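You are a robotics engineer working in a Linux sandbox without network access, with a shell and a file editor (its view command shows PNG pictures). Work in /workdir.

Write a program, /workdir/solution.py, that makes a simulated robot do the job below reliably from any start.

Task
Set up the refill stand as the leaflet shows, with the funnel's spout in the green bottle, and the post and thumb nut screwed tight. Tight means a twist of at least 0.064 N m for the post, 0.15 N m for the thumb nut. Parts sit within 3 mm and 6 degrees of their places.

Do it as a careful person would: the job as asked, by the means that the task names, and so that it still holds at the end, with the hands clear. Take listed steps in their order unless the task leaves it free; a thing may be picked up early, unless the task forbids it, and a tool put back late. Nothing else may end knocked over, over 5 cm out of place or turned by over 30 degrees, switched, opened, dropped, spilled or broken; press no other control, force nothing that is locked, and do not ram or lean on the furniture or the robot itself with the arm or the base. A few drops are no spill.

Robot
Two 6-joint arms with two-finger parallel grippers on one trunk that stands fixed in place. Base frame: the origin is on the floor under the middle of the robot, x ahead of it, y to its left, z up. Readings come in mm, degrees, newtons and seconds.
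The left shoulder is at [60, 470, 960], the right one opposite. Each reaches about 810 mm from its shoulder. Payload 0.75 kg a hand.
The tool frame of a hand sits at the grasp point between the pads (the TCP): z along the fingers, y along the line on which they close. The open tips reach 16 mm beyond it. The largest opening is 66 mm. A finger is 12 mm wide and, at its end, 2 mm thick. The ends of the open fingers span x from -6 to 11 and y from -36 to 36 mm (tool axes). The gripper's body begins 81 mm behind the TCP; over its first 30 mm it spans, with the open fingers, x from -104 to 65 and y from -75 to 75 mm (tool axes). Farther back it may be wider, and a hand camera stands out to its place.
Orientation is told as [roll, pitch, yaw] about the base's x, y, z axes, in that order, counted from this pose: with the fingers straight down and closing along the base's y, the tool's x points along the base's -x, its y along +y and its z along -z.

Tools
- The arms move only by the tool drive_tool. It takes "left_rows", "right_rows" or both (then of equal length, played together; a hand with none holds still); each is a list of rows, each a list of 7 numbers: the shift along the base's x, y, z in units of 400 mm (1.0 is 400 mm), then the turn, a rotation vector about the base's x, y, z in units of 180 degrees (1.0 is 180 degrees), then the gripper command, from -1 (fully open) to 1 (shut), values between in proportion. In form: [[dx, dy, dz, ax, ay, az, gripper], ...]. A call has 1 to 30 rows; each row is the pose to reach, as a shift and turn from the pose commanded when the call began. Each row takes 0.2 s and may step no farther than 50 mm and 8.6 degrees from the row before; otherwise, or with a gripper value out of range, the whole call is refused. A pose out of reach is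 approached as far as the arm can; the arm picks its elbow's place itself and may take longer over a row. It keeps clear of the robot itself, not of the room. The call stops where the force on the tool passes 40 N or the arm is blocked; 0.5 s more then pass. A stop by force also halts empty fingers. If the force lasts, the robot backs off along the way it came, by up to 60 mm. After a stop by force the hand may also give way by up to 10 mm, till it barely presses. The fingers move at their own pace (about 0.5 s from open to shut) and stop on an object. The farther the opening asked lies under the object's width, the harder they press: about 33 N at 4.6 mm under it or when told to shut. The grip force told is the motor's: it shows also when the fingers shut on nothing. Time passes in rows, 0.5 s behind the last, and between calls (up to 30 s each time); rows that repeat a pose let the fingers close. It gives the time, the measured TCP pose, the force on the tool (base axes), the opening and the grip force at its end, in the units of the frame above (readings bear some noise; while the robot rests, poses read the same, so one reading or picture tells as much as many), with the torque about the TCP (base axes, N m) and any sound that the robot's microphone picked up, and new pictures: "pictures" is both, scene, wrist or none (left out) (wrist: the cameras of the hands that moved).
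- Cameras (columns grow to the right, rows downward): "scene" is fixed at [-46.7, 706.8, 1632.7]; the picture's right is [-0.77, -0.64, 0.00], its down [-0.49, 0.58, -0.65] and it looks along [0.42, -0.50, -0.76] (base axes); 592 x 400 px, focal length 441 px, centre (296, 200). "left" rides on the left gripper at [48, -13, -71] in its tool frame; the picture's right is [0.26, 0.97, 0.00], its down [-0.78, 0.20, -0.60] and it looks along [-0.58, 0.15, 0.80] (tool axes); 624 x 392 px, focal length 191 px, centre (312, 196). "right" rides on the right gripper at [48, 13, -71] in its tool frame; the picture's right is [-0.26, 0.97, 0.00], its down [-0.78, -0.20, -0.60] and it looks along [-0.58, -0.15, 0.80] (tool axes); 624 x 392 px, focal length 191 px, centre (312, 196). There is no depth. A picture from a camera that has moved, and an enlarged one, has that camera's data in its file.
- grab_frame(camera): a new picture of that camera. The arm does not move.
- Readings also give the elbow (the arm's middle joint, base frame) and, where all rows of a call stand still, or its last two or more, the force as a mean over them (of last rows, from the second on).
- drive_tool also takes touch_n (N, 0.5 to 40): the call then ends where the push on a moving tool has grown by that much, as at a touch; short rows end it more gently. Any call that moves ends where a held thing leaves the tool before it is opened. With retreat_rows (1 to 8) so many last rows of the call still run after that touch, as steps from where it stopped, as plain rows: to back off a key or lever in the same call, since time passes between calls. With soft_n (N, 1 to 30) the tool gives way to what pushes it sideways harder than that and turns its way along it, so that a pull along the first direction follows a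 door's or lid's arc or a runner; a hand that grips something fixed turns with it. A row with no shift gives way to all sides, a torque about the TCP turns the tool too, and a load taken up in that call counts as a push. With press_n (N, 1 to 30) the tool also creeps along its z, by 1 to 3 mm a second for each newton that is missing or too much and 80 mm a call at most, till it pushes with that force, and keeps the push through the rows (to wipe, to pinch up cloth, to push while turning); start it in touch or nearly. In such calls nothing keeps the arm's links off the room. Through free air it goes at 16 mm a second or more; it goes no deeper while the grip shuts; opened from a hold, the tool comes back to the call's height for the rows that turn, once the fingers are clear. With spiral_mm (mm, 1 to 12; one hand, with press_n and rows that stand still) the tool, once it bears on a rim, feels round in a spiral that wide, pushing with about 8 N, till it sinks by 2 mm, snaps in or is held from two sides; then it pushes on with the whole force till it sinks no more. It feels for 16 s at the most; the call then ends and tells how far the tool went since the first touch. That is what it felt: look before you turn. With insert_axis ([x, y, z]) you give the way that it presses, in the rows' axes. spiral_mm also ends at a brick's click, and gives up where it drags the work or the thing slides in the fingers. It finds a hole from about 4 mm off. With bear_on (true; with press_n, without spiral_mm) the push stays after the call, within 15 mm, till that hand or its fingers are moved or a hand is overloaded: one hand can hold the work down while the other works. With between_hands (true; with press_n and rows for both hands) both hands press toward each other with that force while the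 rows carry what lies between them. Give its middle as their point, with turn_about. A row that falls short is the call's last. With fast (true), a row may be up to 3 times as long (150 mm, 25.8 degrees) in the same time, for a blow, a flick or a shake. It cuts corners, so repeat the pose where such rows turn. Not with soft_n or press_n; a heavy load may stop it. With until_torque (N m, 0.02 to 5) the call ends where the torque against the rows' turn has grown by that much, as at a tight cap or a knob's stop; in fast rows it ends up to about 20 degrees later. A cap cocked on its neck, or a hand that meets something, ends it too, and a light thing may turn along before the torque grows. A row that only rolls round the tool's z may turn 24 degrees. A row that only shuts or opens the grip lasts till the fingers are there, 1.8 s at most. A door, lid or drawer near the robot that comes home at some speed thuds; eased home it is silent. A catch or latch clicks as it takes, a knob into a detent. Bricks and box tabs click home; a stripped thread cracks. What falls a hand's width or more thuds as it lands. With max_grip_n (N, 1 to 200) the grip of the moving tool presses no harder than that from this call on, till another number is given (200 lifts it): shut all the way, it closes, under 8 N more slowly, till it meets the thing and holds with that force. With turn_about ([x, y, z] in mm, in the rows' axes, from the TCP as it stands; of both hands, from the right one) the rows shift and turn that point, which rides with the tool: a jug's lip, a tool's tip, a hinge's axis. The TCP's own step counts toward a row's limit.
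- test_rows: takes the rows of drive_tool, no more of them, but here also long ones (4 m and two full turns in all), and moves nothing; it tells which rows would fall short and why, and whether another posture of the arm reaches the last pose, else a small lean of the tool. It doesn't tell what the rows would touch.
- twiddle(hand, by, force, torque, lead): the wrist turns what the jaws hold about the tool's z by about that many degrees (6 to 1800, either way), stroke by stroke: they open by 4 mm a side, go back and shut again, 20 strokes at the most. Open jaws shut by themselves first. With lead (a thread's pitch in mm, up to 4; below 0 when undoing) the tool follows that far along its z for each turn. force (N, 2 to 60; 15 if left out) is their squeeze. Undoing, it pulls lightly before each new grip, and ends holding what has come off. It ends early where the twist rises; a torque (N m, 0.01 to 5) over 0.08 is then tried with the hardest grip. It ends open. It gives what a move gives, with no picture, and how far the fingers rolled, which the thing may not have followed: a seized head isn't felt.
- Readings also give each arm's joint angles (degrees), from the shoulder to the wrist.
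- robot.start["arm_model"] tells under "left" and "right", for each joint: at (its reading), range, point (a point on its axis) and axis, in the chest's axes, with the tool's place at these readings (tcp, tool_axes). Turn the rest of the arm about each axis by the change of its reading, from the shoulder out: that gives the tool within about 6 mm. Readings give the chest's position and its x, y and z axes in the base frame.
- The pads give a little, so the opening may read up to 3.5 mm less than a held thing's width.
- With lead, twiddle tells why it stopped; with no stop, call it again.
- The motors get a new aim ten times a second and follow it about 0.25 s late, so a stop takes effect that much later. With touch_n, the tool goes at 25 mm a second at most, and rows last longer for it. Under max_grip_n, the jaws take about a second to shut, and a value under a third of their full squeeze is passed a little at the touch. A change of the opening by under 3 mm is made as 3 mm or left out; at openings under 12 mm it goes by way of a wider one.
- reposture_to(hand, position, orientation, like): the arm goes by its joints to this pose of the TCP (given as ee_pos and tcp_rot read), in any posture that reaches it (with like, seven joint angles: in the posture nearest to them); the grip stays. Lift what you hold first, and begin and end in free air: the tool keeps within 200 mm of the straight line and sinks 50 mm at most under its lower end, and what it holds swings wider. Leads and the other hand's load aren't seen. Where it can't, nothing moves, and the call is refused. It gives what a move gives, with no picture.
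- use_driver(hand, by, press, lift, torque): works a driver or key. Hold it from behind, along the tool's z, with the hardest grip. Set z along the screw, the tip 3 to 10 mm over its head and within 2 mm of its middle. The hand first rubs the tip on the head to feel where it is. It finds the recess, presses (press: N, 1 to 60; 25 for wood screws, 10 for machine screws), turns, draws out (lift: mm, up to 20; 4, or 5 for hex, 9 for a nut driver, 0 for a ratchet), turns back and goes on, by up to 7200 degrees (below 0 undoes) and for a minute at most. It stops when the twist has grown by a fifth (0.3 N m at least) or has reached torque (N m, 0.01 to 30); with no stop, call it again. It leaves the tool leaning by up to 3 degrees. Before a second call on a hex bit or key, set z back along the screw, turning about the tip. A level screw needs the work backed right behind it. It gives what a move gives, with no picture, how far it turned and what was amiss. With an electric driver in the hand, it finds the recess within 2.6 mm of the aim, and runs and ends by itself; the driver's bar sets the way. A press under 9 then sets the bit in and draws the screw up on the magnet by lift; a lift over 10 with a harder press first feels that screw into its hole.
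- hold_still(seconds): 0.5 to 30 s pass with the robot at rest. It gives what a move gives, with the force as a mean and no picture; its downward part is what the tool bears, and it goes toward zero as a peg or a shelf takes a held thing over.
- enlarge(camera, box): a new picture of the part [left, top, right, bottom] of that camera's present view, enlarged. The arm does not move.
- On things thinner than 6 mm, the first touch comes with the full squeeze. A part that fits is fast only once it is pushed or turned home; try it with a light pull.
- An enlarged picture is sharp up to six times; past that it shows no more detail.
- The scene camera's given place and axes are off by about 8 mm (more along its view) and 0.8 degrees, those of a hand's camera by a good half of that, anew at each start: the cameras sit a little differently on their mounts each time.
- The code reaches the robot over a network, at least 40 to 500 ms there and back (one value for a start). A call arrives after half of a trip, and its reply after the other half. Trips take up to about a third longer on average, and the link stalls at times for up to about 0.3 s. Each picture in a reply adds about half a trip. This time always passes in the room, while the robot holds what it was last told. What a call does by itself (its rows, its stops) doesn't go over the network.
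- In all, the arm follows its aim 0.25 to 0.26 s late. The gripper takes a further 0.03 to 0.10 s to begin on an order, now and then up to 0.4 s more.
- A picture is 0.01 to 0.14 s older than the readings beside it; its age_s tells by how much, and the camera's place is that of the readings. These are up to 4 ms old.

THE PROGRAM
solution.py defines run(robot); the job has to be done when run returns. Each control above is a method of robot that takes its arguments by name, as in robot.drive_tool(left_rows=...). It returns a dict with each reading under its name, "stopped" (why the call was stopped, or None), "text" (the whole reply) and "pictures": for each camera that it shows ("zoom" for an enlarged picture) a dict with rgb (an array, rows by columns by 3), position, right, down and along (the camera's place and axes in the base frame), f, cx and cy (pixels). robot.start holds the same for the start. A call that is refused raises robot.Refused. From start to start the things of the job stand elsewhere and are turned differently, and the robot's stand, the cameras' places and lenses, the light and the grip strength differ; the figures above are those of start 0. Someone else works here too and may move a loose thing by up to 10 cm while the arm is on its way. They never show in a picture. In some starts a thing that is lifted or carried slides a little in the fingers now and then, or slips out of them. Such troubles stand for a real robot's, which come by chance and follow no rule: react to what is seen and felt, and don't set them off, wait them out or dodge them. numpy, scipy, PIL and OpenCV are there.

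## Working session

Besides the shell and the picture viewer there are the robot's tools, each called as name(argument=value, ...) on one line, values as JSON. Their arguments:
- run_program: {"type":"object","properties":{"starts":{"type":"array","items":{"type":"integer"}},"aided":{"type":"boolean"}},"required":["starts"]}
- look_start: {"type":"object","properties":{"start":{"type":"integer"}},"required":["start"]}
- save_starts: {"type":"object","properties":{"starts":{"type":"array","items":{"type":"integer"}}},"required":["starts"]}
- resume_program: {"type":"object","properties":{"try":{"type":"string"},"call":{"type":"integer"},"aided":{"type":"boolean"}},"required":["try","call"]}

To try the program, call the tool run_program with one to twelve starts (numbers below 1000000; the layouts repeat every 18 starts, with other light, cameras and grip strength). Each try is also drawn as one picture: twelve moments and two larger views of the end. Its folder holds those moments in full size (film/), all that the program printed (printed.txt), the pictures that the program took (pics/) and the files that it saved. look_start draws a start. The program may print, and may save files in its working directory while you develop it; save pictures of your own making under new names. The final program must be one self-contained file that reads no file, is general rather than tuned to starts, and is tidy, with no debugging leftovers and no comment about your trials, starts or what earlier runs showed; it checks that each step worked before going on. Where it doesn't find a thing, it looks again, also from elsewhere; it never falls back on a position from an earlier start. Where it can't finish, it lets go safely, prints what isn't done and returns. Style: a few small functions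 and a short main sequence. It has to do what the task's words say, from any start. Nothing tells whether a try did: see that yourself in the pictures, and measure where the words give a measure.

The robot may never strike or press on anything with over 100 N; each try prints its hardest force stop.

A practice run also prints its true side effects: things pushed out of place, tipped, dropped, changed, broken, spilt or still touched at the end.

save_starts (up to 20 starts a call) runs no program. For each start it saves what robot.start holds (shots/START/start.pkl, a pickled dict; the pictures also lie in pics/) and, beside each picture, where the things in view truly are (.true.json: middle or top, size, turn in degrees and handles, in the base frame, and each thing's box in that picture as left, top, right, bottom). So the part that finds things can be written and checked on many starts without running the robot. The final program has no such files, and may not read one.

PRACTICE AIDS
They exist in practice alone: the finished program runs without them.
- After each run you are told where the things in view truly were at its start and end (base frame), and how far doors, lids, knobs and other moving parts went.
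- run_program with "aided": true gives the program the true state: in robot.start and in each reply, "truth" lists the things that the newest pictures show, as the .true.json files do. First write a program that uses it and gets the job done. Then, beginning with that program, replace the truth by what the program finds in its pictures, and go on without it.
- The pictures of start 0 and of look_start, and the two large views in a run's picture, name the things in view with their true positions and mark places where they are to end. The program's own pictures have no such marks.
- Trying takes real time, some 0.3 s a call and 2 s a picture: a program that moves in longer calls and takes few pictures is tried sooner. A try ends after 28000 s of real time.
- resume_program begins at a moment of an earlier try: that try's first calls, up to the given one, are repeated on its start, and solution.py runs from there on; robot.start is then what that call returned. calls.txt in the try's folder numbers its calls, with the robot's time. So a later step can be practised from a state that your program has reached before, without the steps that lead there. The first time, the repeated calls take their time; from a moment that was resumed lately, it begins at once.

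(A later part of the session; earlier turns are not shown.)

```bash
cd /workdir && ls && wc -l src/*.py && cat tools/build.py && cat exp.py && ls runs | tail -30
```

```text
colours.pkl
dev.py
devlog.py
e.py
exp.py
fitted.pkl
map.pkl
mounts.pkl
old
pics
runs
shots
solution.py
src
start0
t.py
t1.py
t10.py
t11.py
t2.py
t20.py
t21.py
t22.py
t23.py
t24.py
t25.py
t26.py
t27.py
t28.py
t29.py
t3.py
t30.py
t31.py
t32.py
t33.py
t34.py
t4.py
t40.py
t41.py
t42.py
t43.py
t44.py
t45.py
t46.py
t47.py
t48.py
t49.py
t5.py
t50.py
t51.py
t52.py
t53.py
t54.py
t55.py
t56.py
t57.py
t58.py
t59.py
t6.py
t7.py
t8.py
t9.py
tools
v
  156 src/a_kin.py
   70 src/b_shapes.py
  181 src/c_vision.py
  197 src/d_belief.py
  205 src/e_arm.py
  215 src/f_find.py
  252 src/g_plan.py
  118 src/g_push.py
  564 src/h_job.py
 1958 total
import sys,glob,base64,zlib
src=''.join(open(f).read() for f in sorted(glob.glob('/workdir/src/*.py'))).rstrip()+'\n'
for f in sys.argv[1:]:
    if f.endswith('.pkl'): src+='\nBLOB=%r\n'%base64.b64encode(zlib.compress(open('/workdir/'+f,'rb').read()))
    else: src+='\n\n'+open('/workdir/'+f).read()
open('/workdir/solution.py','w').write(src)
def run(robot):
    robot=Spy(robot);J=Job(robot);rng=np.random.default_rng(1);B=J.belief
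    F0=FRICTION.copy()
    for side,place in (('left',(330,-40,900)),('right',(380,-110,950))):
        a=J.use(side);place=np.array(place)+[0,0,130]
        T=pose(place,aim(bearing(place-SHOULDER[side]),10));a.play(joint_steps(a.q,inverse(side,T)))
        q0=a.q.copy();leads=[]
        for s in (1,-1,1,-1,1,-1,1):
            a.send([forward(side,q0+s*1.2),forward(side,q0+s*2.4),forward(side,q0+s*2.4)]);leads.append((q0+s*2.4-a.q)*s)
        leads=np.array(leads[1:]);F=leads.mean(0);note('band',side,F,'sd',np.sqrt((leads[::2].var(0)+leads[1::2].var(0))/2))
        for k in range(27):
            mode=k%3;FRICTION[:]=np.maximum(F,0.03) if mode==2 else F0
            P=shift(T,rng.uniform(-25,25,3)*[1,1,0]);a.line(shift(P,25*UP+rng.uniform(-15,15,3)*[1,1,0]),mm=20)
            a.line(shift(P,4.5*UP+rng.normal(0,1.2,3)*[1,1,0]),mm=6);d0=a.droop.copy();n0=_NOW[1]
            miss=a.settle(70*UP,apply(P,70*UP));n=_NOW[1]-n0;wind=a.droop-d0
            if mode:
                a.slack=np.clip(a.slack+(a.droop-d0)/FRICTION,-1,1);a.droop=d0
            home=shift(a.tool,apply(P,70*UP)-apply(a.tool,70*UP));z=(apply(a.tool,70*UP)-apply(P,70*UP))[2];out=[]
            for _ in range(2):
                a.line(shift(home,(z-7)*UP),mm=4,free=False);e=apply(a.tool,70*UP)-apply(P,70*UP);out+=[norm(e[:2]),e[2]-(z-7)];z=e[2]
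            note('trial',side,mode,miss,n,*out)
        FRICTION[:]=F0
030_start54
030_start55
030_start56
030_start58
030_start59
030_start60
030_start61
030_start62
030_start64
030_start65
030_start68
030_start71
031_start57
031_start63
031_start66
031_start69
031_start70
031_start75
031_start81
031_start83
031_start85
031_start86
031_start88
031_start89
032_start57
033_start57
034_start57
034_start66
034_start75
034_start81
```

```bash
cd /workdir && cat src/e_arm.py
```

```text
# ---------------------------------------------------------------- moving an arm

FRICTION = np.array([.15, .6, .42, .22, .2, .05])
GENTLE, HARD = 20, 200  # grips in N
AMPLE = 0.25  # a twist in N m


def read_pose(reply, side):
    return pose(reply[side + '_ee_pos'], Rot.from_euler('xyz', reply[side + '_tcp_rot'], degrees=True).as_matrix() @ DOWN)


def steps(A, B, mm, deg):
    """The poses of a straight move from A to B."""
    d = between(A, B)
    n = int(max(norm(d[:3]) / mm, norm(d[3:]) / deg)) + 1
    return [nudge(A, d * (i + 1) / n) for i in range(n)]


class Arm:
    """An arm that is told true poses. Each joint's aim leads it by its droop and by its friction band."""

    def __init__(self, robot, belief, side):
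        self.robot, self.belief, self.side = robot, belief, side
        self.grip, self.held, self.width, self.source, self.calibrated = -1., None, 0, None, False
        self.droop, self.slack = np.zeros(6), np.zeros(6)
        self.resume(robot.start)
        shot = robot.start['pictures'][side]
        U, _, V = np.linalg.svd(np.column_stack([shot['right'], shot['down'], shot['along']]))
        belief.mount[side] = inv(read_pose(robot.start, side)) @ pose(shot['position'], U @ V)

    @property
    def tool(self):
        return self.belief[self.side]

    def take(self, reply):
        self.q = self.belief.motors[self.side] = inverse(self.side, read_pose(reply, self.side))
        self.gap, self.reply = reply[self.side + '_finger_gap'], reply

    def resume(self, reply):
        """Carries on after a call that leaves the commanded pose unknown, by commanding anew where the arm is."""
        self.take(reply)
        self.sent, self.slack = forward(self.side, self.q + self.droop), np.zeros(6)
        angles = Rot.from_matrix(self.sent[:3, :3] @ DOWN).as_euler('xyz', degrees=True)
        try:
            self.take(self.robot.reposture_to(hand=self.side, position=self.sent[:3, 3].tolist(),
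                                              orientation=angles.tolist(), like=reply[self.side + '_joint angles']))
        except self.robot.Refused as refusal:
            note('REFUSED', refusal)
            self.sent, self.droop = forward(self.side, self.q), np.zeros(6)

    def must(self, done):
        if not done:
            raise Trouble('the %s arm was stopped' % self.side)

    def pause(self):
        self.take(self.robot.hold_still(seconds=0.5))

    def send(self, poses, **options):
        """Commands these poses; false if the arm was stopped on the way."""
        while poses:
            rows = [[*between(self.sent, T) / np.repeat([400, 180], 3), self.grip] for T in poses[:30]]
            try:
                reply = self.robot.drive_tool(**{self.side + '_rows': rows}, **options)
            except self.robot.Refused as refusal:
                raise Trouble('a move was refused: %s' % refusal)
            self.take(reply)
            self.sent, poses = poses[:30][-1], poses[30:]
            if reply['stopped'] or 'as far as the arm can' in reply['text']:
                self.resume(reply)
                return not (reply['stopped'] or poses)
        return True

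    def play(self, path, free=True, share=1., give=0):
        """Runs through these motor angles, leading them by what a load makes them give. Free air teaches the droop."""
        start, last, slack, poses = self.q, self.q, self.slack, [self.sent]
        for q in path:
            slack, last = np.clip(slack + (q - last) / 0.05, -1, 1), q
            lead = give + self.droop + FRICTION * (self.slack + share * (slack - self.slack))
            poses += steps(poses[-1], forward(self.side, q + lead), 49, 8.4)
        done = self.send(poses[1:] + poses[-1:])
        if done and free:
            lead = inverse(self.side, self.sent) - self.q
            self.slack = np.where(np.abs(self.q - start) > 0.3, slack, np.clip((lead - self.droop) / FRICTION, -1, 1))
            self.droop = lead - FRICTION * self.slack
        elif done:
            self.slack = slack
        return done

    def ease(self):
        """Stops pressing."""
        self.play([self.q], free=False)

    def line(self, T, mm=20, **options):
        return self.play([self.belief.motors_for(self.side, P) for P in steps(self.tool, T, mm, 6)], **options)

    def settle(self, point, target, within=0.6, tries=8):
        """Brings a point of the tool's frame onto a target by the three large joints, which move most finely."""
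        weight, droop = np.array([1, 1, 0.4]), self.droop
        for _ in range(tries):
            miss = (target - apply(self.tool, point)) * weight
            if norm(miss) < within:
                break
            J = carry(jacobian(self.side, self.q)[0], self.tool[:3, :3] @ point)[:3, :3] * weight[:, None]
            change = 0.8 * np.linalg.solve(J.T @ J + 0.5 * np.eye(3), J.T @ miss)
            self.must(self.play([self.q + np.r_[change, 0, 0, 0]], share=0.6))
            self.droop = np.clip(self.droop, droop - 2 * FRICTION, droop + 2 * FRICTION)
        return norm((target - apply(self.tool, point)) * weight)

    def reach(self, T, within):
        """Goes straight to T and insists on getting there."""
        droop = self.droop
        self.must(self.line(T, mm=10))
        if norm(T[:3, 3] - self.tool[:3, 3]) > 12 or self.settle(np.zeros(3), T[:3, 3], within, 4) > 3.5:
            self.droop = droop
            note('short by', between(self.tool, T))
            raise Trouble('something is in the way of the %s hand' % self.side)

    def shove(self, start, direction, length):
        """Pushes along a line from the pose start, as hard as it takes to keep going; gives the way that the tool went."""
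        gone, force, step = 0, 0, 10
        for _ in range(length // 3 + 8):
            (bend, soft), goal = bending(self.side, self.q, direction), min(gone + step, length + 2)
            moved = self.line(shift(start, goal * direction), mm=5, free=False, give=force * bend)
            way = self.tool[:3, 3] - start[:3, 3]
            gone, step = way @ direction, 10 if way @ direction > gone + 2.5 else 4
            note('shove', gone, force, soft, way - gone * direction, self.reply[self.side + '_force'])
            if not moved or gone > min(goal + 15, length - 3) or force > 22 or way[2] > 9:
                break
            force += min((goal - gone) / soft, 3) if step == 10 else 2.5
        self.resume(self.reply)
        return way * [1, 1, 0]

    def fingers(self, gap, **options):
        grip, self.grip = self.grip, float(np.clip(1 - gap / 33, -1, 1))
        if grip != self.grip or options:
            self.send([self.sent], **options)

    def squeeze(self, force):
        """Shuts the fingers; gives the width of what they hold."""
        self.fingers(0, max_grip_n=force)
        self.pause()
        return self.gap

    def holds(self):
        return -4.5 < self.gap - self.width < 2.5

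    def let_go(self, gap=None):
        """Opens the fingers and draws them back."""
        self.fingers(gap or opening(self.width))
        self.held = None
        self.line(backed(self.tool, 50), mm=12)

    def roll(self, to, move=np.zeros(3), **options):
        """Turns the last joint to this angle, while the tool shifts by move; false if it was stopped."""
        by = to - inverse(self.side, self.sent)[5]
        shares = np.linspace(0, 1, int(abs(by) / 23) + 2)[1:]
        return self.send([shift(self.sent @ pose(R=rz(by * s)), s * move) for s in shares], **options)

    def tighten(self, enough):
        """Turns on in small steps; true if the twist is ample, or if it is enough when the fingers slip."""
        felt = [0]
        while len(felt) < 12 and np.mean(felt[-2:]) < AMPLE:
            self.roll(inverse(self.side, self.sent)[5] + 7)
            self.pause()
            felt.append(self.reply[self.side + '_moment'][2])
        note('twist', np.array(felt))
        return np.mean(felt[-2:]) >= AMPLE or np.mean(felt[4:]) >= enough

    def travel(self, T, extra=()):
        if all(board in self.belief for board in BOARDS):
            return self.must(self.play(plan_way(self, T, extra)))
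        if self.tool[2, 3] < 1000:
            self.must(self.line(shift(self.tool, (1040 - self.tool[2, 3]) * UP), mm=40))
        self.must(self.play(joint_steps(self.q, self.belief.motors_for(self.side, T))))

    def shots(self, *spots):
        """A wide picture and one enlarged on each spot, a (place, radius)."""
        self.pause()
        wide = Picture(self.robot.grab_frame(camera=self.side)['pictures'][self.side], self.side, self.q)
        pics, camera = [wide], self.belief.camera(wide)[0]
        for place, radius in spots:
            local = apply(inv(camera), place)
            half = np.clip(wide.f * radius / max(local[2], 1), 33, 130) * wide.size / wide.size[1]
            centre = np.clip(wide.pixels(local), half, wide.size - half)
            corners = [int(v) for v in np.r_[centre - half, centre + half]]
            pics.append(Picture(self.robot.enlarge(camera=self.side, box=corners)['pictures']['zoom'], self.side, self.q))
        return pics

    def pictures(self, *spots):
        return [pic.mask_fingers(self.belief.mount[self.side], self.gap) for pic in self.shots(*spots)]

    def look(self, *spots):
        """Updates the belief from new pictures; gives how well each thing in view looks as it should."""
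        self.pics = self.pictures(*spots)
        self.belief.age(self.side)
        return observe(self.belief, self.pics, [n for n in self.belief.anchor if n != 'leaflet'])

    def calibrate(self):
        """Finds, once, how the camera sits on the hand."""
        if not self.calibrated:
            pics = self.shots((self.tool[:3, 3], 45))
            self.belief.mount[self.side], found = find_mount(pics, self.gap, self.belief.mount[self.side])
            self.calibrated = found > 0.7
```

```bash
cd /workdir && cat src/h_job.py
```

```text
# ---------------------------------------------------------------- the job

class Seat(collections.namedtuple('Seat', 'mate local drop')):
    """A place on another thing, and how far a part sinks into it from the first touch."""

    def pose(self, belief):
        return belief[self.mate] @ self.local

    def raised(self, height):
        return Seat(self.mate, shift(self.local, height * UP), self.drop - height)


SEATS = {name: Seat(mate, pose([x, 0, z]), drop) for name, mate, x, z, drop in [
    ('post', 'foot', STUD, 16, 14), ('sleeve', 'foot', STUD, 16, 166), ('cup', 'foot', RECESS, 10.5, 6),
    ('bottle', 'cup', 0, 4, 20), ('ring arm', 'foot', STUD, 134, 48), ('thumb nut', 'foot', STUD, 164, 18),
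    ('funnel', 'ring arm', RECESS - STUD, -39.7, 50), ('strainer', 'funnel', 0, 73.7, 10),
    ('lid', 'strainer', 0, 13.6, 7)]}
HOLDERS = {'post': Seat('post board', pose([-45, 65, BOARD]), 45), 'funnel': Seat('funnel board', pose([55, 60, 14]), 48)}
# For each threaded part: the length of its thread, and in N m the twist that ends a stroke and the least at a slip.
THREADS = {'post': (4, 0.06, 0.05), 'thumb nut': (7, 0.1, 0.18)}
STEPS = [('survey', 'table'), ('position', 'foot'),
         *((verb, name) for name in SEATS for verb in ('mount', 'screw')[:1 + (name in THREADS)]), ('inspect', 'stand')]
OWN = {'right': ['post board', 'foot', 'post', 'sleeve', 'ring arm', 'thumb nut'],
       'left': ['funnel board', 'leaflet', 'cup', 'bottle', 'strainer', 'funnel', 'lid']}
VIEWS = {'right': [(260, -300, 0, 0), (330, -310, 0, 12), (290, -130, 20, 8), (250, -400, -15, 5), (420, -200, 10, 28)],
         'left': [(260, 200, 0, 0), (330, 210, 0, 12), (290, 70, -20, 8), (250, 300, 15, 5), (420, 130, -10, 28)]}


def parking(side):
    return pose([240, 0.95 * SHOULDER[side][1], 1070], aim(0))


def overview(side):
    return [pose([x, y, 1040], aim(azimuth, tilt)) for x, y, azimuth, tilt in VIEWS[side]]


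def alike(name, A, B):
    """Whether two poses of a thing are about the same."""
    return cKDTree(apply(A, SKIN[name])).query(apply(B, SKIN[name]))[0].max() < 8


def first_seat(name):
    """Where a part is set: a threaded one on the start of its thread."""
    return SEATS[name].raised(THREADS.get(name, [0])[0])


class Job:
    def __init__(self, robot):
        self.belief, self.done = Belief(), set()
        self.arms = {side: Arm(robot, self.belief, side) for side in SIDES}

    def todo(self):
        return [step for step in STEPS if step not in self.done]

    def holder(self):
        return next((arm for arm in self.arms.values() if arm.held), None)

    def away(self):
        """The arms that are not parked."""
        return [arm for arm in self.arms.values() if norm(arm.tool[:3, 3] - parking(arm.side)[:3, 3]) > 60]

    def use(self, side):
        """Gives an arm, with the other one out of its way."""
        for arm in self.away():
            if arm.side != side:
                arm.travel(parking(arm.side))
        return self.arms.get(side)

    # ---- looking

    def views(self, side, poses):
        arm, pics = self.use(side), []
        arm.fingers(66)
        for T in poses:
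            arm.travel(T)
            arm.calibrate()
            pics += arm.pictures()
        return pics

    def survey(self, _):
        belief, pics = self.belief, {}
        belief.anchor.clear()
        for side in SIDES:
            pics[side], board = self.views(side, overview(side)), OWN[side][0]
            if not (find(belief, pics[side][:2], board) or find(belief, pics[side], board)):
                raise Trouble('the %s is not found' % board)
            observe(belief, pics[side][2:], [board])
        if find(belief, pics['right'], 'foot'):
            tie(belief, pics['left'], 'foot')
        for side in SIDES:
            observe(belief, pics[side], list(belief.anchor))
        unsure = [name for side in SIDES for name in OWN[side]
                  if name not in belief and find(belief, pics[side], name, self.hints(name)) < SURE - 0.03]
        for name in filter(SEATS.__contains__, unsure):
            with contextlib.suppress(Trouble):
                self.review(name)

    def hints(self, name):
        """The seats in which a part may be sitting."""
        due = name in SEATS and all(('mount', n) in self.done for n in itertools.takewhile(name.__ne__, SEATS))
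        seats = HOLDERS.get(name), due and first_seat(name), due and name in THREADS and SEATS[name]
        return [seat.pose(self.belief) for seat in seats if seat and seat.mate in self.belief]

    def captive(self, name):
        """Whether a part is threaded on the stand or has another one on top of it."""
        if name in OWN['right']:
            return ('screw' if name in THREADS else 'mount', name) in self.done
        return any(seat.mate == name and ('mount', part) in self.done for part, seat in SEATS.items())

    def play(self, name):
        """How far a thing may have strayed, along and about its parent's axes."""
        if self.belief.anchor[name][0] in SIDES:
            return [5, 1, 5, 2, 9, 2]
        return [.5, .5, 2, 1, 1, 12] if self.captive(name) else [7, 7, 2, 2, 2, 5] if name in SEATS else [7, 7, 0, 0, 0, 5]

    def refind(self, pics, name, surely_gone):
        """Finds a thing anew, and reopens the step that its new place undoes."""
        belief = self.belief
        before, was = belief.state(), [belief[name]] if name in belief else []
        if self.captive(name):
            if name == 'ring arm':
                swung = rank(clues(belief, pics, name), [was[0] @ pose(R=rz(a)) for a in range(0, 360, 4)], 0)[0][1]
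                belief.move(name, swung)
            score, state = search(belief, pics, name, self.play(name))
            belief.restore(state if score > SURE else before)
        elif find(belief, pics, name, was + self.hints(name), fallen=True) < SURE and not surely_gone:
            belief.restore(before)
        elif not (was and name in belief and alike(name, was[0], belief[name])):
            self.done.discard(('mount', name))
            if name == 'foot' and ('screw', 'thumb nut') not in self.done:
                self.done.discard(('position', 'foot'))
        elif ('mount', name) in self.done:
            belief.restore(before)

    def review(self, name):
        """Looks round where a thing was, then from afar, and finds anew whatever is not where it was."""
        belief, busy = self.belief, self.holder()
        place = middle(belief, name if name in belief else OWN['right' if name in OWN['right'] else 'left'][0])
        sides = sorted((s for s in SIDES if not self.arms[s].held), key=lambda s: norm(place - SHOULDER[s]))
        for side, poses in [(sides[0], plan_views(belief, sides[0], place))] + [(s, overview(s)) for s in sides]:
            pics = self.views(side, poses)
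            belief.age(side)
            for n in filter(belief.__contains__, (*BOARDS, 'foot')):
                belief.loosen(n, [1.5, 1.5, 0, 0, 0, 1])
            for group in ('foot', *BOARDS), reversed(SEATS):
                scores = observe(belief, pics, [n for n in belief.anchor if n != 'leaflet'])
                note('review', name, scores)
                for n in group:
                    score = likeness(belief, scores, n, n != name)
                    if score < (SURE + 0.06 if n == name else LIKE) and n != (busy and busy.held):
                        self.refind(pics, n, n == name and score < LIKE and n not in BOARDS)
            if name in belief and 'foot' in belief:
                return
        raise Trouble('the %s is not found' % name, name)

    def inspect(self, _):
        self.review('lid')
        self.check_ring()
        if len(self.todo()) > 1:
            raise Trouble('the %s is out of its seat' % self.todo()[0][1])

    def see(self, arm, name, place=None):
        """Looks, and insists that the thing and the foot are about where they are believed to be."""
        belief = self.belief
        if arm.held:
            belief.loosen(arm.held, [1, .3, 1, .5, 2, .5])
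        size = 8 + norm(np.ptp(SKIN[name], axis=0)) / 2.4
        scores = arm.look((middle(belief, name), size) if place is None else (place, 45))
        for n in {name: 0, 'foot': 0} if place is not None else [name]:
            score = likeness(belief, scores, n, n == 'foot')
            if score < SURE:
                again, state = search(belief, arm.pics, n, self.play(n))
                note('again', n, again)
                if again > max(SURE, score + 0.06):
                    belief.restore(state)
                elif score < LIKE and not (n == arm.held and arm.holds()):
                    raise Trouble('the %s is not where it was' % n, n)

    def offset(self, name, seat):
        """A part's pose in the frame of a seat."""
        return inv(seat.pose(self.belief)) @ self.belief[name]

    def sits(self, name, seat):
        T = self.offset(name, seat)
        note('sits', name, T[:3, 3], angle(T[:3, 2], UP), bearing(T[:, 0]))
        beside, above, lean = (5, 4.5, 10) if name in OWN['right'] else (3, 3, 5)
        swung = name == 'ring arm' and abs(self.ring_miss()) > 35
        return norm(T[:2, 3]) < beside and -25 < T[2, 3] < above and angle(T[:3, 2], UP) < lean and not swung

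    # ---- the foot

    def push(self, push, length):
        """Pushes the foot with the shut fingers or drags it by its stud; false if it does not get far."""
        belief, (place, direction), plan = self.belief, PUSHES[push], plan_push(self.belief, push, length)
        if not plan:
            note('no plan', push)
            return False
        arm, free_way = self.use(plan.side), STANDOFF * (not plan.width)
        arm.fingers(plan.width)
        arm.travel(shift(belief['foot'] @ plan.grasp, 45 * UP))
        for height in (20, 0):
            self.see(arm, 'foot')
            arm.reach(shift(belief['foot'] @ plan.grasp, height * UP), 1.5)
        if plan.width and not 4 < arm.squeeze(HARD) < 12:
            raise Trouble('the stud is not gripped', 'foot')
        foot = belief['foot']
        way = arm.shove(foot @ plan.grasp, foot[:3, :3] @ direction, free_way + length) @ foot[:3, :3] - free_way * direction
        arm.fingers(plan.width)
        arm.line(shift(arm.tool, 55 * UP), mm=15)
        if way @ direction > 0:
            belief.move('foot', foot @ pushed(place, way / norm(way), norm(way)))
        note('pushed', push, length, way @ direction, belief['foot'][:3, 3], bearing(belief['foot'][:, 0]), way)
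        belief.loosen('foot', [6, 6, .1, .1, .1, 5])
        self.see(arm, 'foot')
        note('   seen', belief['foot'][:3, 3], bearing(belief['foot'][:, 0]))
        return way @ direction > 0.4 * length

    def position(self, _):
        """Frees the foot of parts that touch it, and brings it to where both hands can work on it."""
        belief, barred = self.belief, []
        for name in loose_parts(belief):
            if foot_gaps(belief['foot'], shadow(belief, [name])).min() < 8:
                self.set_aside(name)
        for _ in range(30):
            series = push_series(belief, barred)
            if not series:
                break
            if not self.push(*series[0]):
                barred.append(marks(belief['foot'])[series[0][0]])
        note('awkward', awkwardness(belief['foot']))

    # ---- moving parts

    def approach(self, arm, name, grasp, width, extra=()):
        """Brings the open fingers round a thing, looking twice on the way."""
        arm.fingers(opening(width))
        arm.travel(backed(self.belief[name] @ grasp, 50), extra)
        for back in (22, 0):
            self.see(arm, name)
            arm.reach(backed(self.belief[name] @ grasp, back), 1.2)

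    def grasp(self, arm, name, plan):
        self.approach(arm, name, plan.grasp, plan.width)
        T, arm.width = self.belief[name], plan.width
        arm.squeeze(HARD if name in OWN['right'] else GENTLE)
        if not arm.holds():
            raise Trouble('the %s is not gripped' % name, name)
        off = (inv(arm.tool) @ T @ plan.grasp)[1, 3]
        self.belief.put(name, shift(T, -off * arm.tool[:3, 1]), [2, 1, 1.5, 2, 3, 2], arm.side)
        arm.held, arm.source = name, arm.tool

    def lift(self, arm):
        arm.must(arm.line(shift(arm.tool, rise(self.belief, arm.held, self.belief[arm.held]) * UP), mm=9))

    def pick(self, name, plan):
        """Gives the arm of the plan with the part in its hand, lifted clear or taken over from the other hand."""
        note('plan', name, plan[:2], angle(plan.grasp[:3, 2], -UP), plan.width, plan.giver and 'relay')
        if plan.giver:
            giver, arm = self.pick(name, plan.giver), self.arms[plan.side]
            giver.travel(plan.meeting)
            self.see(giver, name)
            self.grasp(arm, name, plan)
            giver.let_go()
            giver.travel(parking(giver.side), [apply(self.belief[name], SKIN[name])])
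        else:
            arm = self.use(plan.side)
            self.grasp(arm, name, plan)
            self.lift(arm)
        self.see(arm, name)
        note('in hand', (inv(arm.tool) @ self.belief[name])[:3, 3], (inv(arm.tool) @ self.belief[name])[:3, 2], arm.gap)
        return arm

    def over(self, arm, seat, height):
        """The tool's pose that has the held part upright at this height over a seat."""
        T = self.offset(arm.held, seat)
        R = np.eye(3) if arm.held == 'ring arm' else swing(T[:3, 2], UP) @ T[:3, :3]
        return seat.pose(self.belief) @ pose(height * UP, R) @ inv(self.belief[arm.held]) @ arm.tool

    def lower(self, arm, seat):
        """Lowers the held part with a light push; where it catches, the push grows and leans toward the seat's axis."""
        at, catches, against = self.offset(arm.held, seat)[:3, 3], 0, np.zeros(3)
        axes = seat.pose(self.belief)[:3, :3]
        home, lowest = shift(arm.tool, -axes @ at), at[2]
        while at[2] > 1.5 * (catches > 0) and catches < 4:
            goal = against + max(lowest - 7 - 1.5 * catches, -5) * UP
            arm.must(arm.line(shift(home, axes @ goal), mm=4, free=False))
            at = self.offset(arm.held, seat)[:3, 3]
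            catches, lowest = (catches + 1) * (lowest - at[2] < 1.5), min(lowest, at[2])
            against = np.clip(against - at * [1, 1, 0], -4, 4) * (catches > 0)
            note('down', at, arm.reply[arm.side + '_force'], catches)

    def insert(self, arm, seat):
        """Lines the held part up over a seat and lowers it; where it stops short, lifts it a little and tries anew."""
        belief, name, tool = self.belief, arm.held, plan_place(arm, seat)

        def height():
            return self.offset(name, seat)[2, 3]

        def look():
            self.see(arm, name, apply(seat.pose(belief), seat.drop * UP))

        if tool is None:
            raise Trouble('the %s cannot be set down as it is held' % name)
        arm.travel(seat.raised(seat.drop + 22).pose(belief) @ tool)
        look()
        for _ in range(6):
            free = height() > seat.drop - 7
            arm.must(arm.line(self.over(arm, seat, (seat.drop if free else height()) + 7), mm=6, free=free))
            look()
            if free:
                arm.settle((inv(arm.tool) @ belief[name])[:3, 3], apply(seat.pose(belief), (seat.drop + 2.5) * UP))
            note('lined up', int(free) * 1., self.offset(name, seat)[:3, 3], angle(self.offset(name, seat)[:3, 2], UP))
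            self.lower(arm, seat)
            belief.loosen(name, np.ones(6))
            belief.loosen('foot', [.7, .7, 0, 0, 0, .5])
            look()
            note('seen', self.offset(name, seat)[:3, 3], angle(self.offset(name, seat)[:3, 2], UP))
            if height() < max(2.5, min(5, seat.drop / 3)):
                return
        raise Trouble('the %s does not go in' % name)

    def release(self, arm, parent=None):
        name, T = arm.held, self.belief[arm.held]
        self.belief.put(name, T, [1.5, 1.5, 2, 1.5, 1.5, 2], parent)
        arm.ease()
        arm.let_go()
        self.see(arm, name)

    def spots(self, name):
        """Free seats on the table and the boards, the handiest first."""
        belief, out = self.belief, [HOLDERS[name]] if name in HOLDERS else []
        places = grid((max(240, shadow(belief, BOARDS)[:, 0].min()), 480), (-350, 350), 15)
        rim = places[:, None] + [rz(a)[:, 0] * (np.abs(SKIN[name][:, 0]).max() + 10) for a in range(0, 360, 30)]
        places[:, 2] = floor_at(belief, places)
        tubes = [seat.pose(belief)[:3, 3] for seat in HOLDERS.values()]
        others = np.vstack([shadow(belief, [n for n in belief.anchor if n not in (name, *BOARDS)]), *tubes])
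        room = cKDTree(others[:, :2]).query(places[:, :2])[0] - np.abs(SKIN[name][:, 0]).max()
        score = np.minimum(room, 70) - norm(places - belief[name][:3, 3], axis=1) / 12
        score[(np.ptp(floor_at(belief, rim), axis=1) > 0) | (room < 15)] = -np.inf
        while len(out) < 6 and score.max() > -np.inf and name not in HOLDERS:
            place = places[score.argmax()]
            out += [Seat('post board', inv(belief['post board']) @ pose(place, rz(yaw)), 3)
                    for yaw in range(0, 360, 90 if name == 'ring arm' else 360)]
            score[norm(places - place, axis=1) < 60] = -np.inf
        return out

    def set_aside(self, name, planners=(plan_move, plan_relay), then=None):
        """Stands a part upright on a free spot, from which it can be brought to the seat then; false if it can't."""
        belief = self.belief
        for planner, spot in itertools.product(planners, self.spots(name)):
            plan = planner(belief, name, belief[name], spot)
            note('aside', spot.pose(belief)[:3, 3], plan and plan[:2])
            if plan and (then is None or plan_move(belief, name, spot.pose(belief), then)):
                arm = self.pick(name, plan)
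                self.insert(arm, spot)
                self.release(arm)
                return True
        return False

    def fetch(self, name, seat):
        """Gives an arm that holds the part so that it can go into the seat."""
        belief = self.belief
        for planner in plan_move, plan_relay:
            plan = planner(belief, name, belief[name], seat)
            if not plan and self.set_aside(name, [planner], seat):
                plan = plan_move(belief, name, belief[name], seat)
            if plan:
                return self.pick(name, plan)
        self.done.discard(('position', 'foot'))
        raise Trouble('no hand can bring the %s to its place' % name, name)

    def set_in(self, name, seat):
        arm = self.holder() or self.fetch(name, seat)
        self.insert(self.use(arm.side), seat)
        self.release(arm, 'foot')
        if not self.sits(name, seat):
            raise Trouble('the %s does not sit right' % name, name)

    def mount(self, name):
        belief, seat = self.belief, first_seat(name)
        if self.holder() or not self.sits(name, seat):
            self.set_in(name, seat)
            if name == 'thumb nut' and self.offset(name, seat)[2, 3] < -4.5:
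                self.turn_nut_over()
        belief.put(name, belief[name], [.5, .5, .5, .5, .5, 1], 'foot')
        if name == 'funnel':
            self.check_ring()

    def turn_nut_over(self):
        """The nut's thread takes only one way up, and its two faces look alike."""
        name = 'thumb nut'
        self.belief.put(name, self.belief[name] @ pose(14 * UP, ry(180)), [1, 1, 1, 1, 1, 1], 'foot')
        self.set_in(name, first_seat(name))

    # ---- screwing

    def ring_miss(self):
        """The angle by which the ring arm points past the recess."""
        return bearing(self.offset('ring arm', SEATS['ring arm'])[:, 0])

    def check_ring(self):
        if abs(self.ring_miss()) > 2.5:
            self.done.discard(('screw', 'thumb nut'))
            raise Trouble('the ring is not over the bottle')

    def centre_ring(self, helper):
        """Has the hand that holds the ring swing it over the recess."""
        belief, length = self.belief, RECESS - STUD
        for _ in range(15):
            belief.loosen('ring arm', [0, 0, .1, .5, .5, 1.5])
            self.see(helper, 'ring arm', apply(belief['ring arm'], [length, 0, -20]))
            T, before, miss = belief['ring arm'], helper.tool[:3, 3], self.ring_miss()
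            note('ring miss', miss)
            if abs(miss) > 0.6:
                step = rz(-np.clip(miss, -8, 8))[:, 0] - [1, 0, 0]
                helper.settle(np.zeros(3), before + T[:3, :3] @ step * length, 0.6, 3)
                belief.move('ring arm', T @ pose(R=rz(np.degrees((helper.tool[:3, 3] - before) @ T[:3, 1] / length))))
            if abs(miss) < 4:
                return

    def regrip(self, arm, name, roll, left, helper=None):
        """Opens, turns the wrist back, and grips again right on the axis, with left mm of thread to go."""
        belief, seat, (height, arm.width) = self.belief, SEATS[name], GRIPS[name][0]
        arm.fingers(arm.width + 14)
        arm.must(arm.roll(roll))
        belief.loosen('foot', [2, 2, .05, .05, .05, 1.5])
        belief.put(name, seat.raised(left).pose(belief), [.3, .3, 1.2 if helper else 0.4, .5, .5, 1], 'foot')
        if helper:
            self.centre_ring(helper)
        self.see(arm, 'foot', apply(seat.pose(belief), height * UP))
        miss = arm.settle(8 * UP, apply(seat.pose(belief), (height + 1.5 + left / 2) * UP), 0.6, 4)
        note('regrip', miss, self.offset(name, seat)[:3, 3])
        if miss > 5 or abs(arm.squeeze(HARD) - arm.width + 1) > 2.5:
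            raise Trouble('the %s is not gripped' % name, name)

    def wind(self, arm, name, left, helper):
        """Turns a part down the last mm of its thread, stroke by stroke; the thin post has to feel tight twice.

        Gives whether it is tight, and whether the last stroke ran free."""
        belief, seat, (length, twist, enough) = self.belief, SEATS[name], THREADS[name]
        home, felt = seat.pose(belief)[:3, 3], False
        for _ in range(length + 7):
            self.regrip(arm, name, -150, left, helper)
            creep = (seat.pose(belief)[:3, 3] - home) * [1, 1, 0]
            free = arm.roll(150, -1.8 * UP - creep * min(0.6, 4 / (norm(creep) + 1e-6)), until_torque=twist)
            note('stroke', free, arm.q[5], creep, arm.reply['right_moment'], arm.droop)
            if not arm.holds():
                raise Trouble('the fingers slid off the %s' % name, name)
            left = max(0, left - (arm.q[5] + 150) / 290)
            if not free or left == 0 and not helper:
                self.regrip(arm, name, -30, left, helper)
                felt, before = arm.tighten(enough), felt or helper
                if felt and before:
                    return True, False
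        return False, free

    def screw(self, name):
        belief, seat, length, width = self.belief, SEATS[name], THREADS[name][0], GRIPS[name][0][1]
        for part in 'lid', 'strainer', 'funnel':
            if part in belief.family('foot') and self.sits(part, SEATS[part]):
                self.done.discard(('mount', part))
                self.set_aside(part)
        arm, helper = self.use('right'), self.arms['left'] if name != 'post' else None
        left = np.clip(self.offset(name, seat)[2, 3], 0, length) if helper else length
        belief.put(name, seat.raised(left).pose(belief), [.3, .3, 1, .5, .5, 1], 'foot')
        self.approach(arm, name, plan_twist(belief, arm.side, name), width)
        if helper:
            self.approach(helper, 'ring arm', plan_steady(belief, helper.side), 46, [apply(belief['post'], SWEEP)])
            if abs(helper.squeeze(8) - 45) > 4:
                raise Trouble('the ring is not gripped', 'ring arm')
            if left < 3 and abs(self.ring_miss()) > 1.5:
                self.regrip(arm, name, 100, left)
                arm.roll(-100, 0.7 * UP)
        tight, spins = self.wind(arm, name, left, helper)
        arm.fingers(opening(width))
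        belief.loosen('foot', [2, 2, .05, .05, .05, 1.5])
        belief.put(name, seat.pose(belief), [.3, .3, .3, .3, .3, 1], 'foot')
        if helper:
            helper.let_go(66)
            belief.loosen('ring arm', [0, 0, .1, .5, .5, 1.5])
            self.see(helper, 'ring arm')
            helper.travel(parking(helper.side), [apply(belief['post'], SWEEP)])
            note('ring miss', self.ring_miss())
        arm.line(backed(arm.tool, 50), mm=12)
        self.see(arm, 'foot')
        if not tight:
            if helper and spins:
                self.turn_nut_over()
            raise Trouble('the %s is not tight' % name)
        if helper:
            self.check_ring()

    # ---- coping

    def free_hands(self):
        """Draws the hands back and lifts what they hold clear; gives the name of a part that has left the fingers."""
        belief, dropped = self.belief, None
        for arm in self.arms.values():
            arm.pause()
            if arm.held and not arm.holds():
                dropped, T = arm.held, belief[arm.held]
                belief.put(dropped, pose([T[0, 3], T[1, 3], TABLE + BOARD]), [2, 2, 2, 2, 2, 2])
                arm.held = None
        for arm in self.away():
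            if not arm.held:
                arm.let_go(min(66, max(arm.gap + 16, opening(arm.width))))
        if self.holder() and self.holder().tool[2, 3] < 1050:
            self.lift(self.holder())
        return dropped

    def unload(self):
        """Sets a held part down on a free spot, or else back where it was taken."""
        arm = self.holder() and self.use(self.holder().side)
        if arm:
            spot = next((spot for spot in self.spots(arm.held) if plan_place(arm, spot) is not None), None)
            if spot:
                self.insert(arm, spot)
            else:
                arm.travel(shift(arm.source, 65 * UP))
                arm.line(arm.source, mm=8, free=False)
            self.release(arm)

    def recover(self, lost, failures):
        """Gets the hands out of a trouble and looks again at the thing that it was about."""
        lost, arm = self.free_hands() or lost, self.holder()
        if arm and (failures > 1 or lost != arm.held):
            self.unload()
        if lost in SHAPES and not self.holder():
            self.review(lost)

    def work(self):
        """Takes the steps in their order. After a trouble it looks again and goes on with the first step not done."""
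        failures, lost = collections.Counter(), None
        while self.todo() and failures[self.todo()[0]] < 8:
            verb, name = step = self.todo()[0]
            try:
                if lost:
                    self.recover(lost, failures[step])
                    lost = None
                else:
                    note('STEP', *step)
                    getattr(self, verb)(name)
                    self.done.add(step)
            except Exception as trouble:
                print('Trying again: %s.' % trouble)
                note('TROUBLE', trouble, getattr(trouble, 'about', None) if isinstance(trouble, Trouble) else __import__('traceback').format_exc())
                lost = getattr(trouble, 'about', None) or lost or name
                failures[step] += 1

    def finish(self):
        """Empties and parks the hands."""
        for _ in range(3):
                if self.todo():
                    self.free_hands()
                    self.unload()
                return self.use(None)


def run(robot):
    job = Job(robot)
    job.work()
    job.finish()
    print('Not done: %s.' % ', '.join('%s the %s' % step for step in job.todo()) if job.todo() else 'The stand is set up.')
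```

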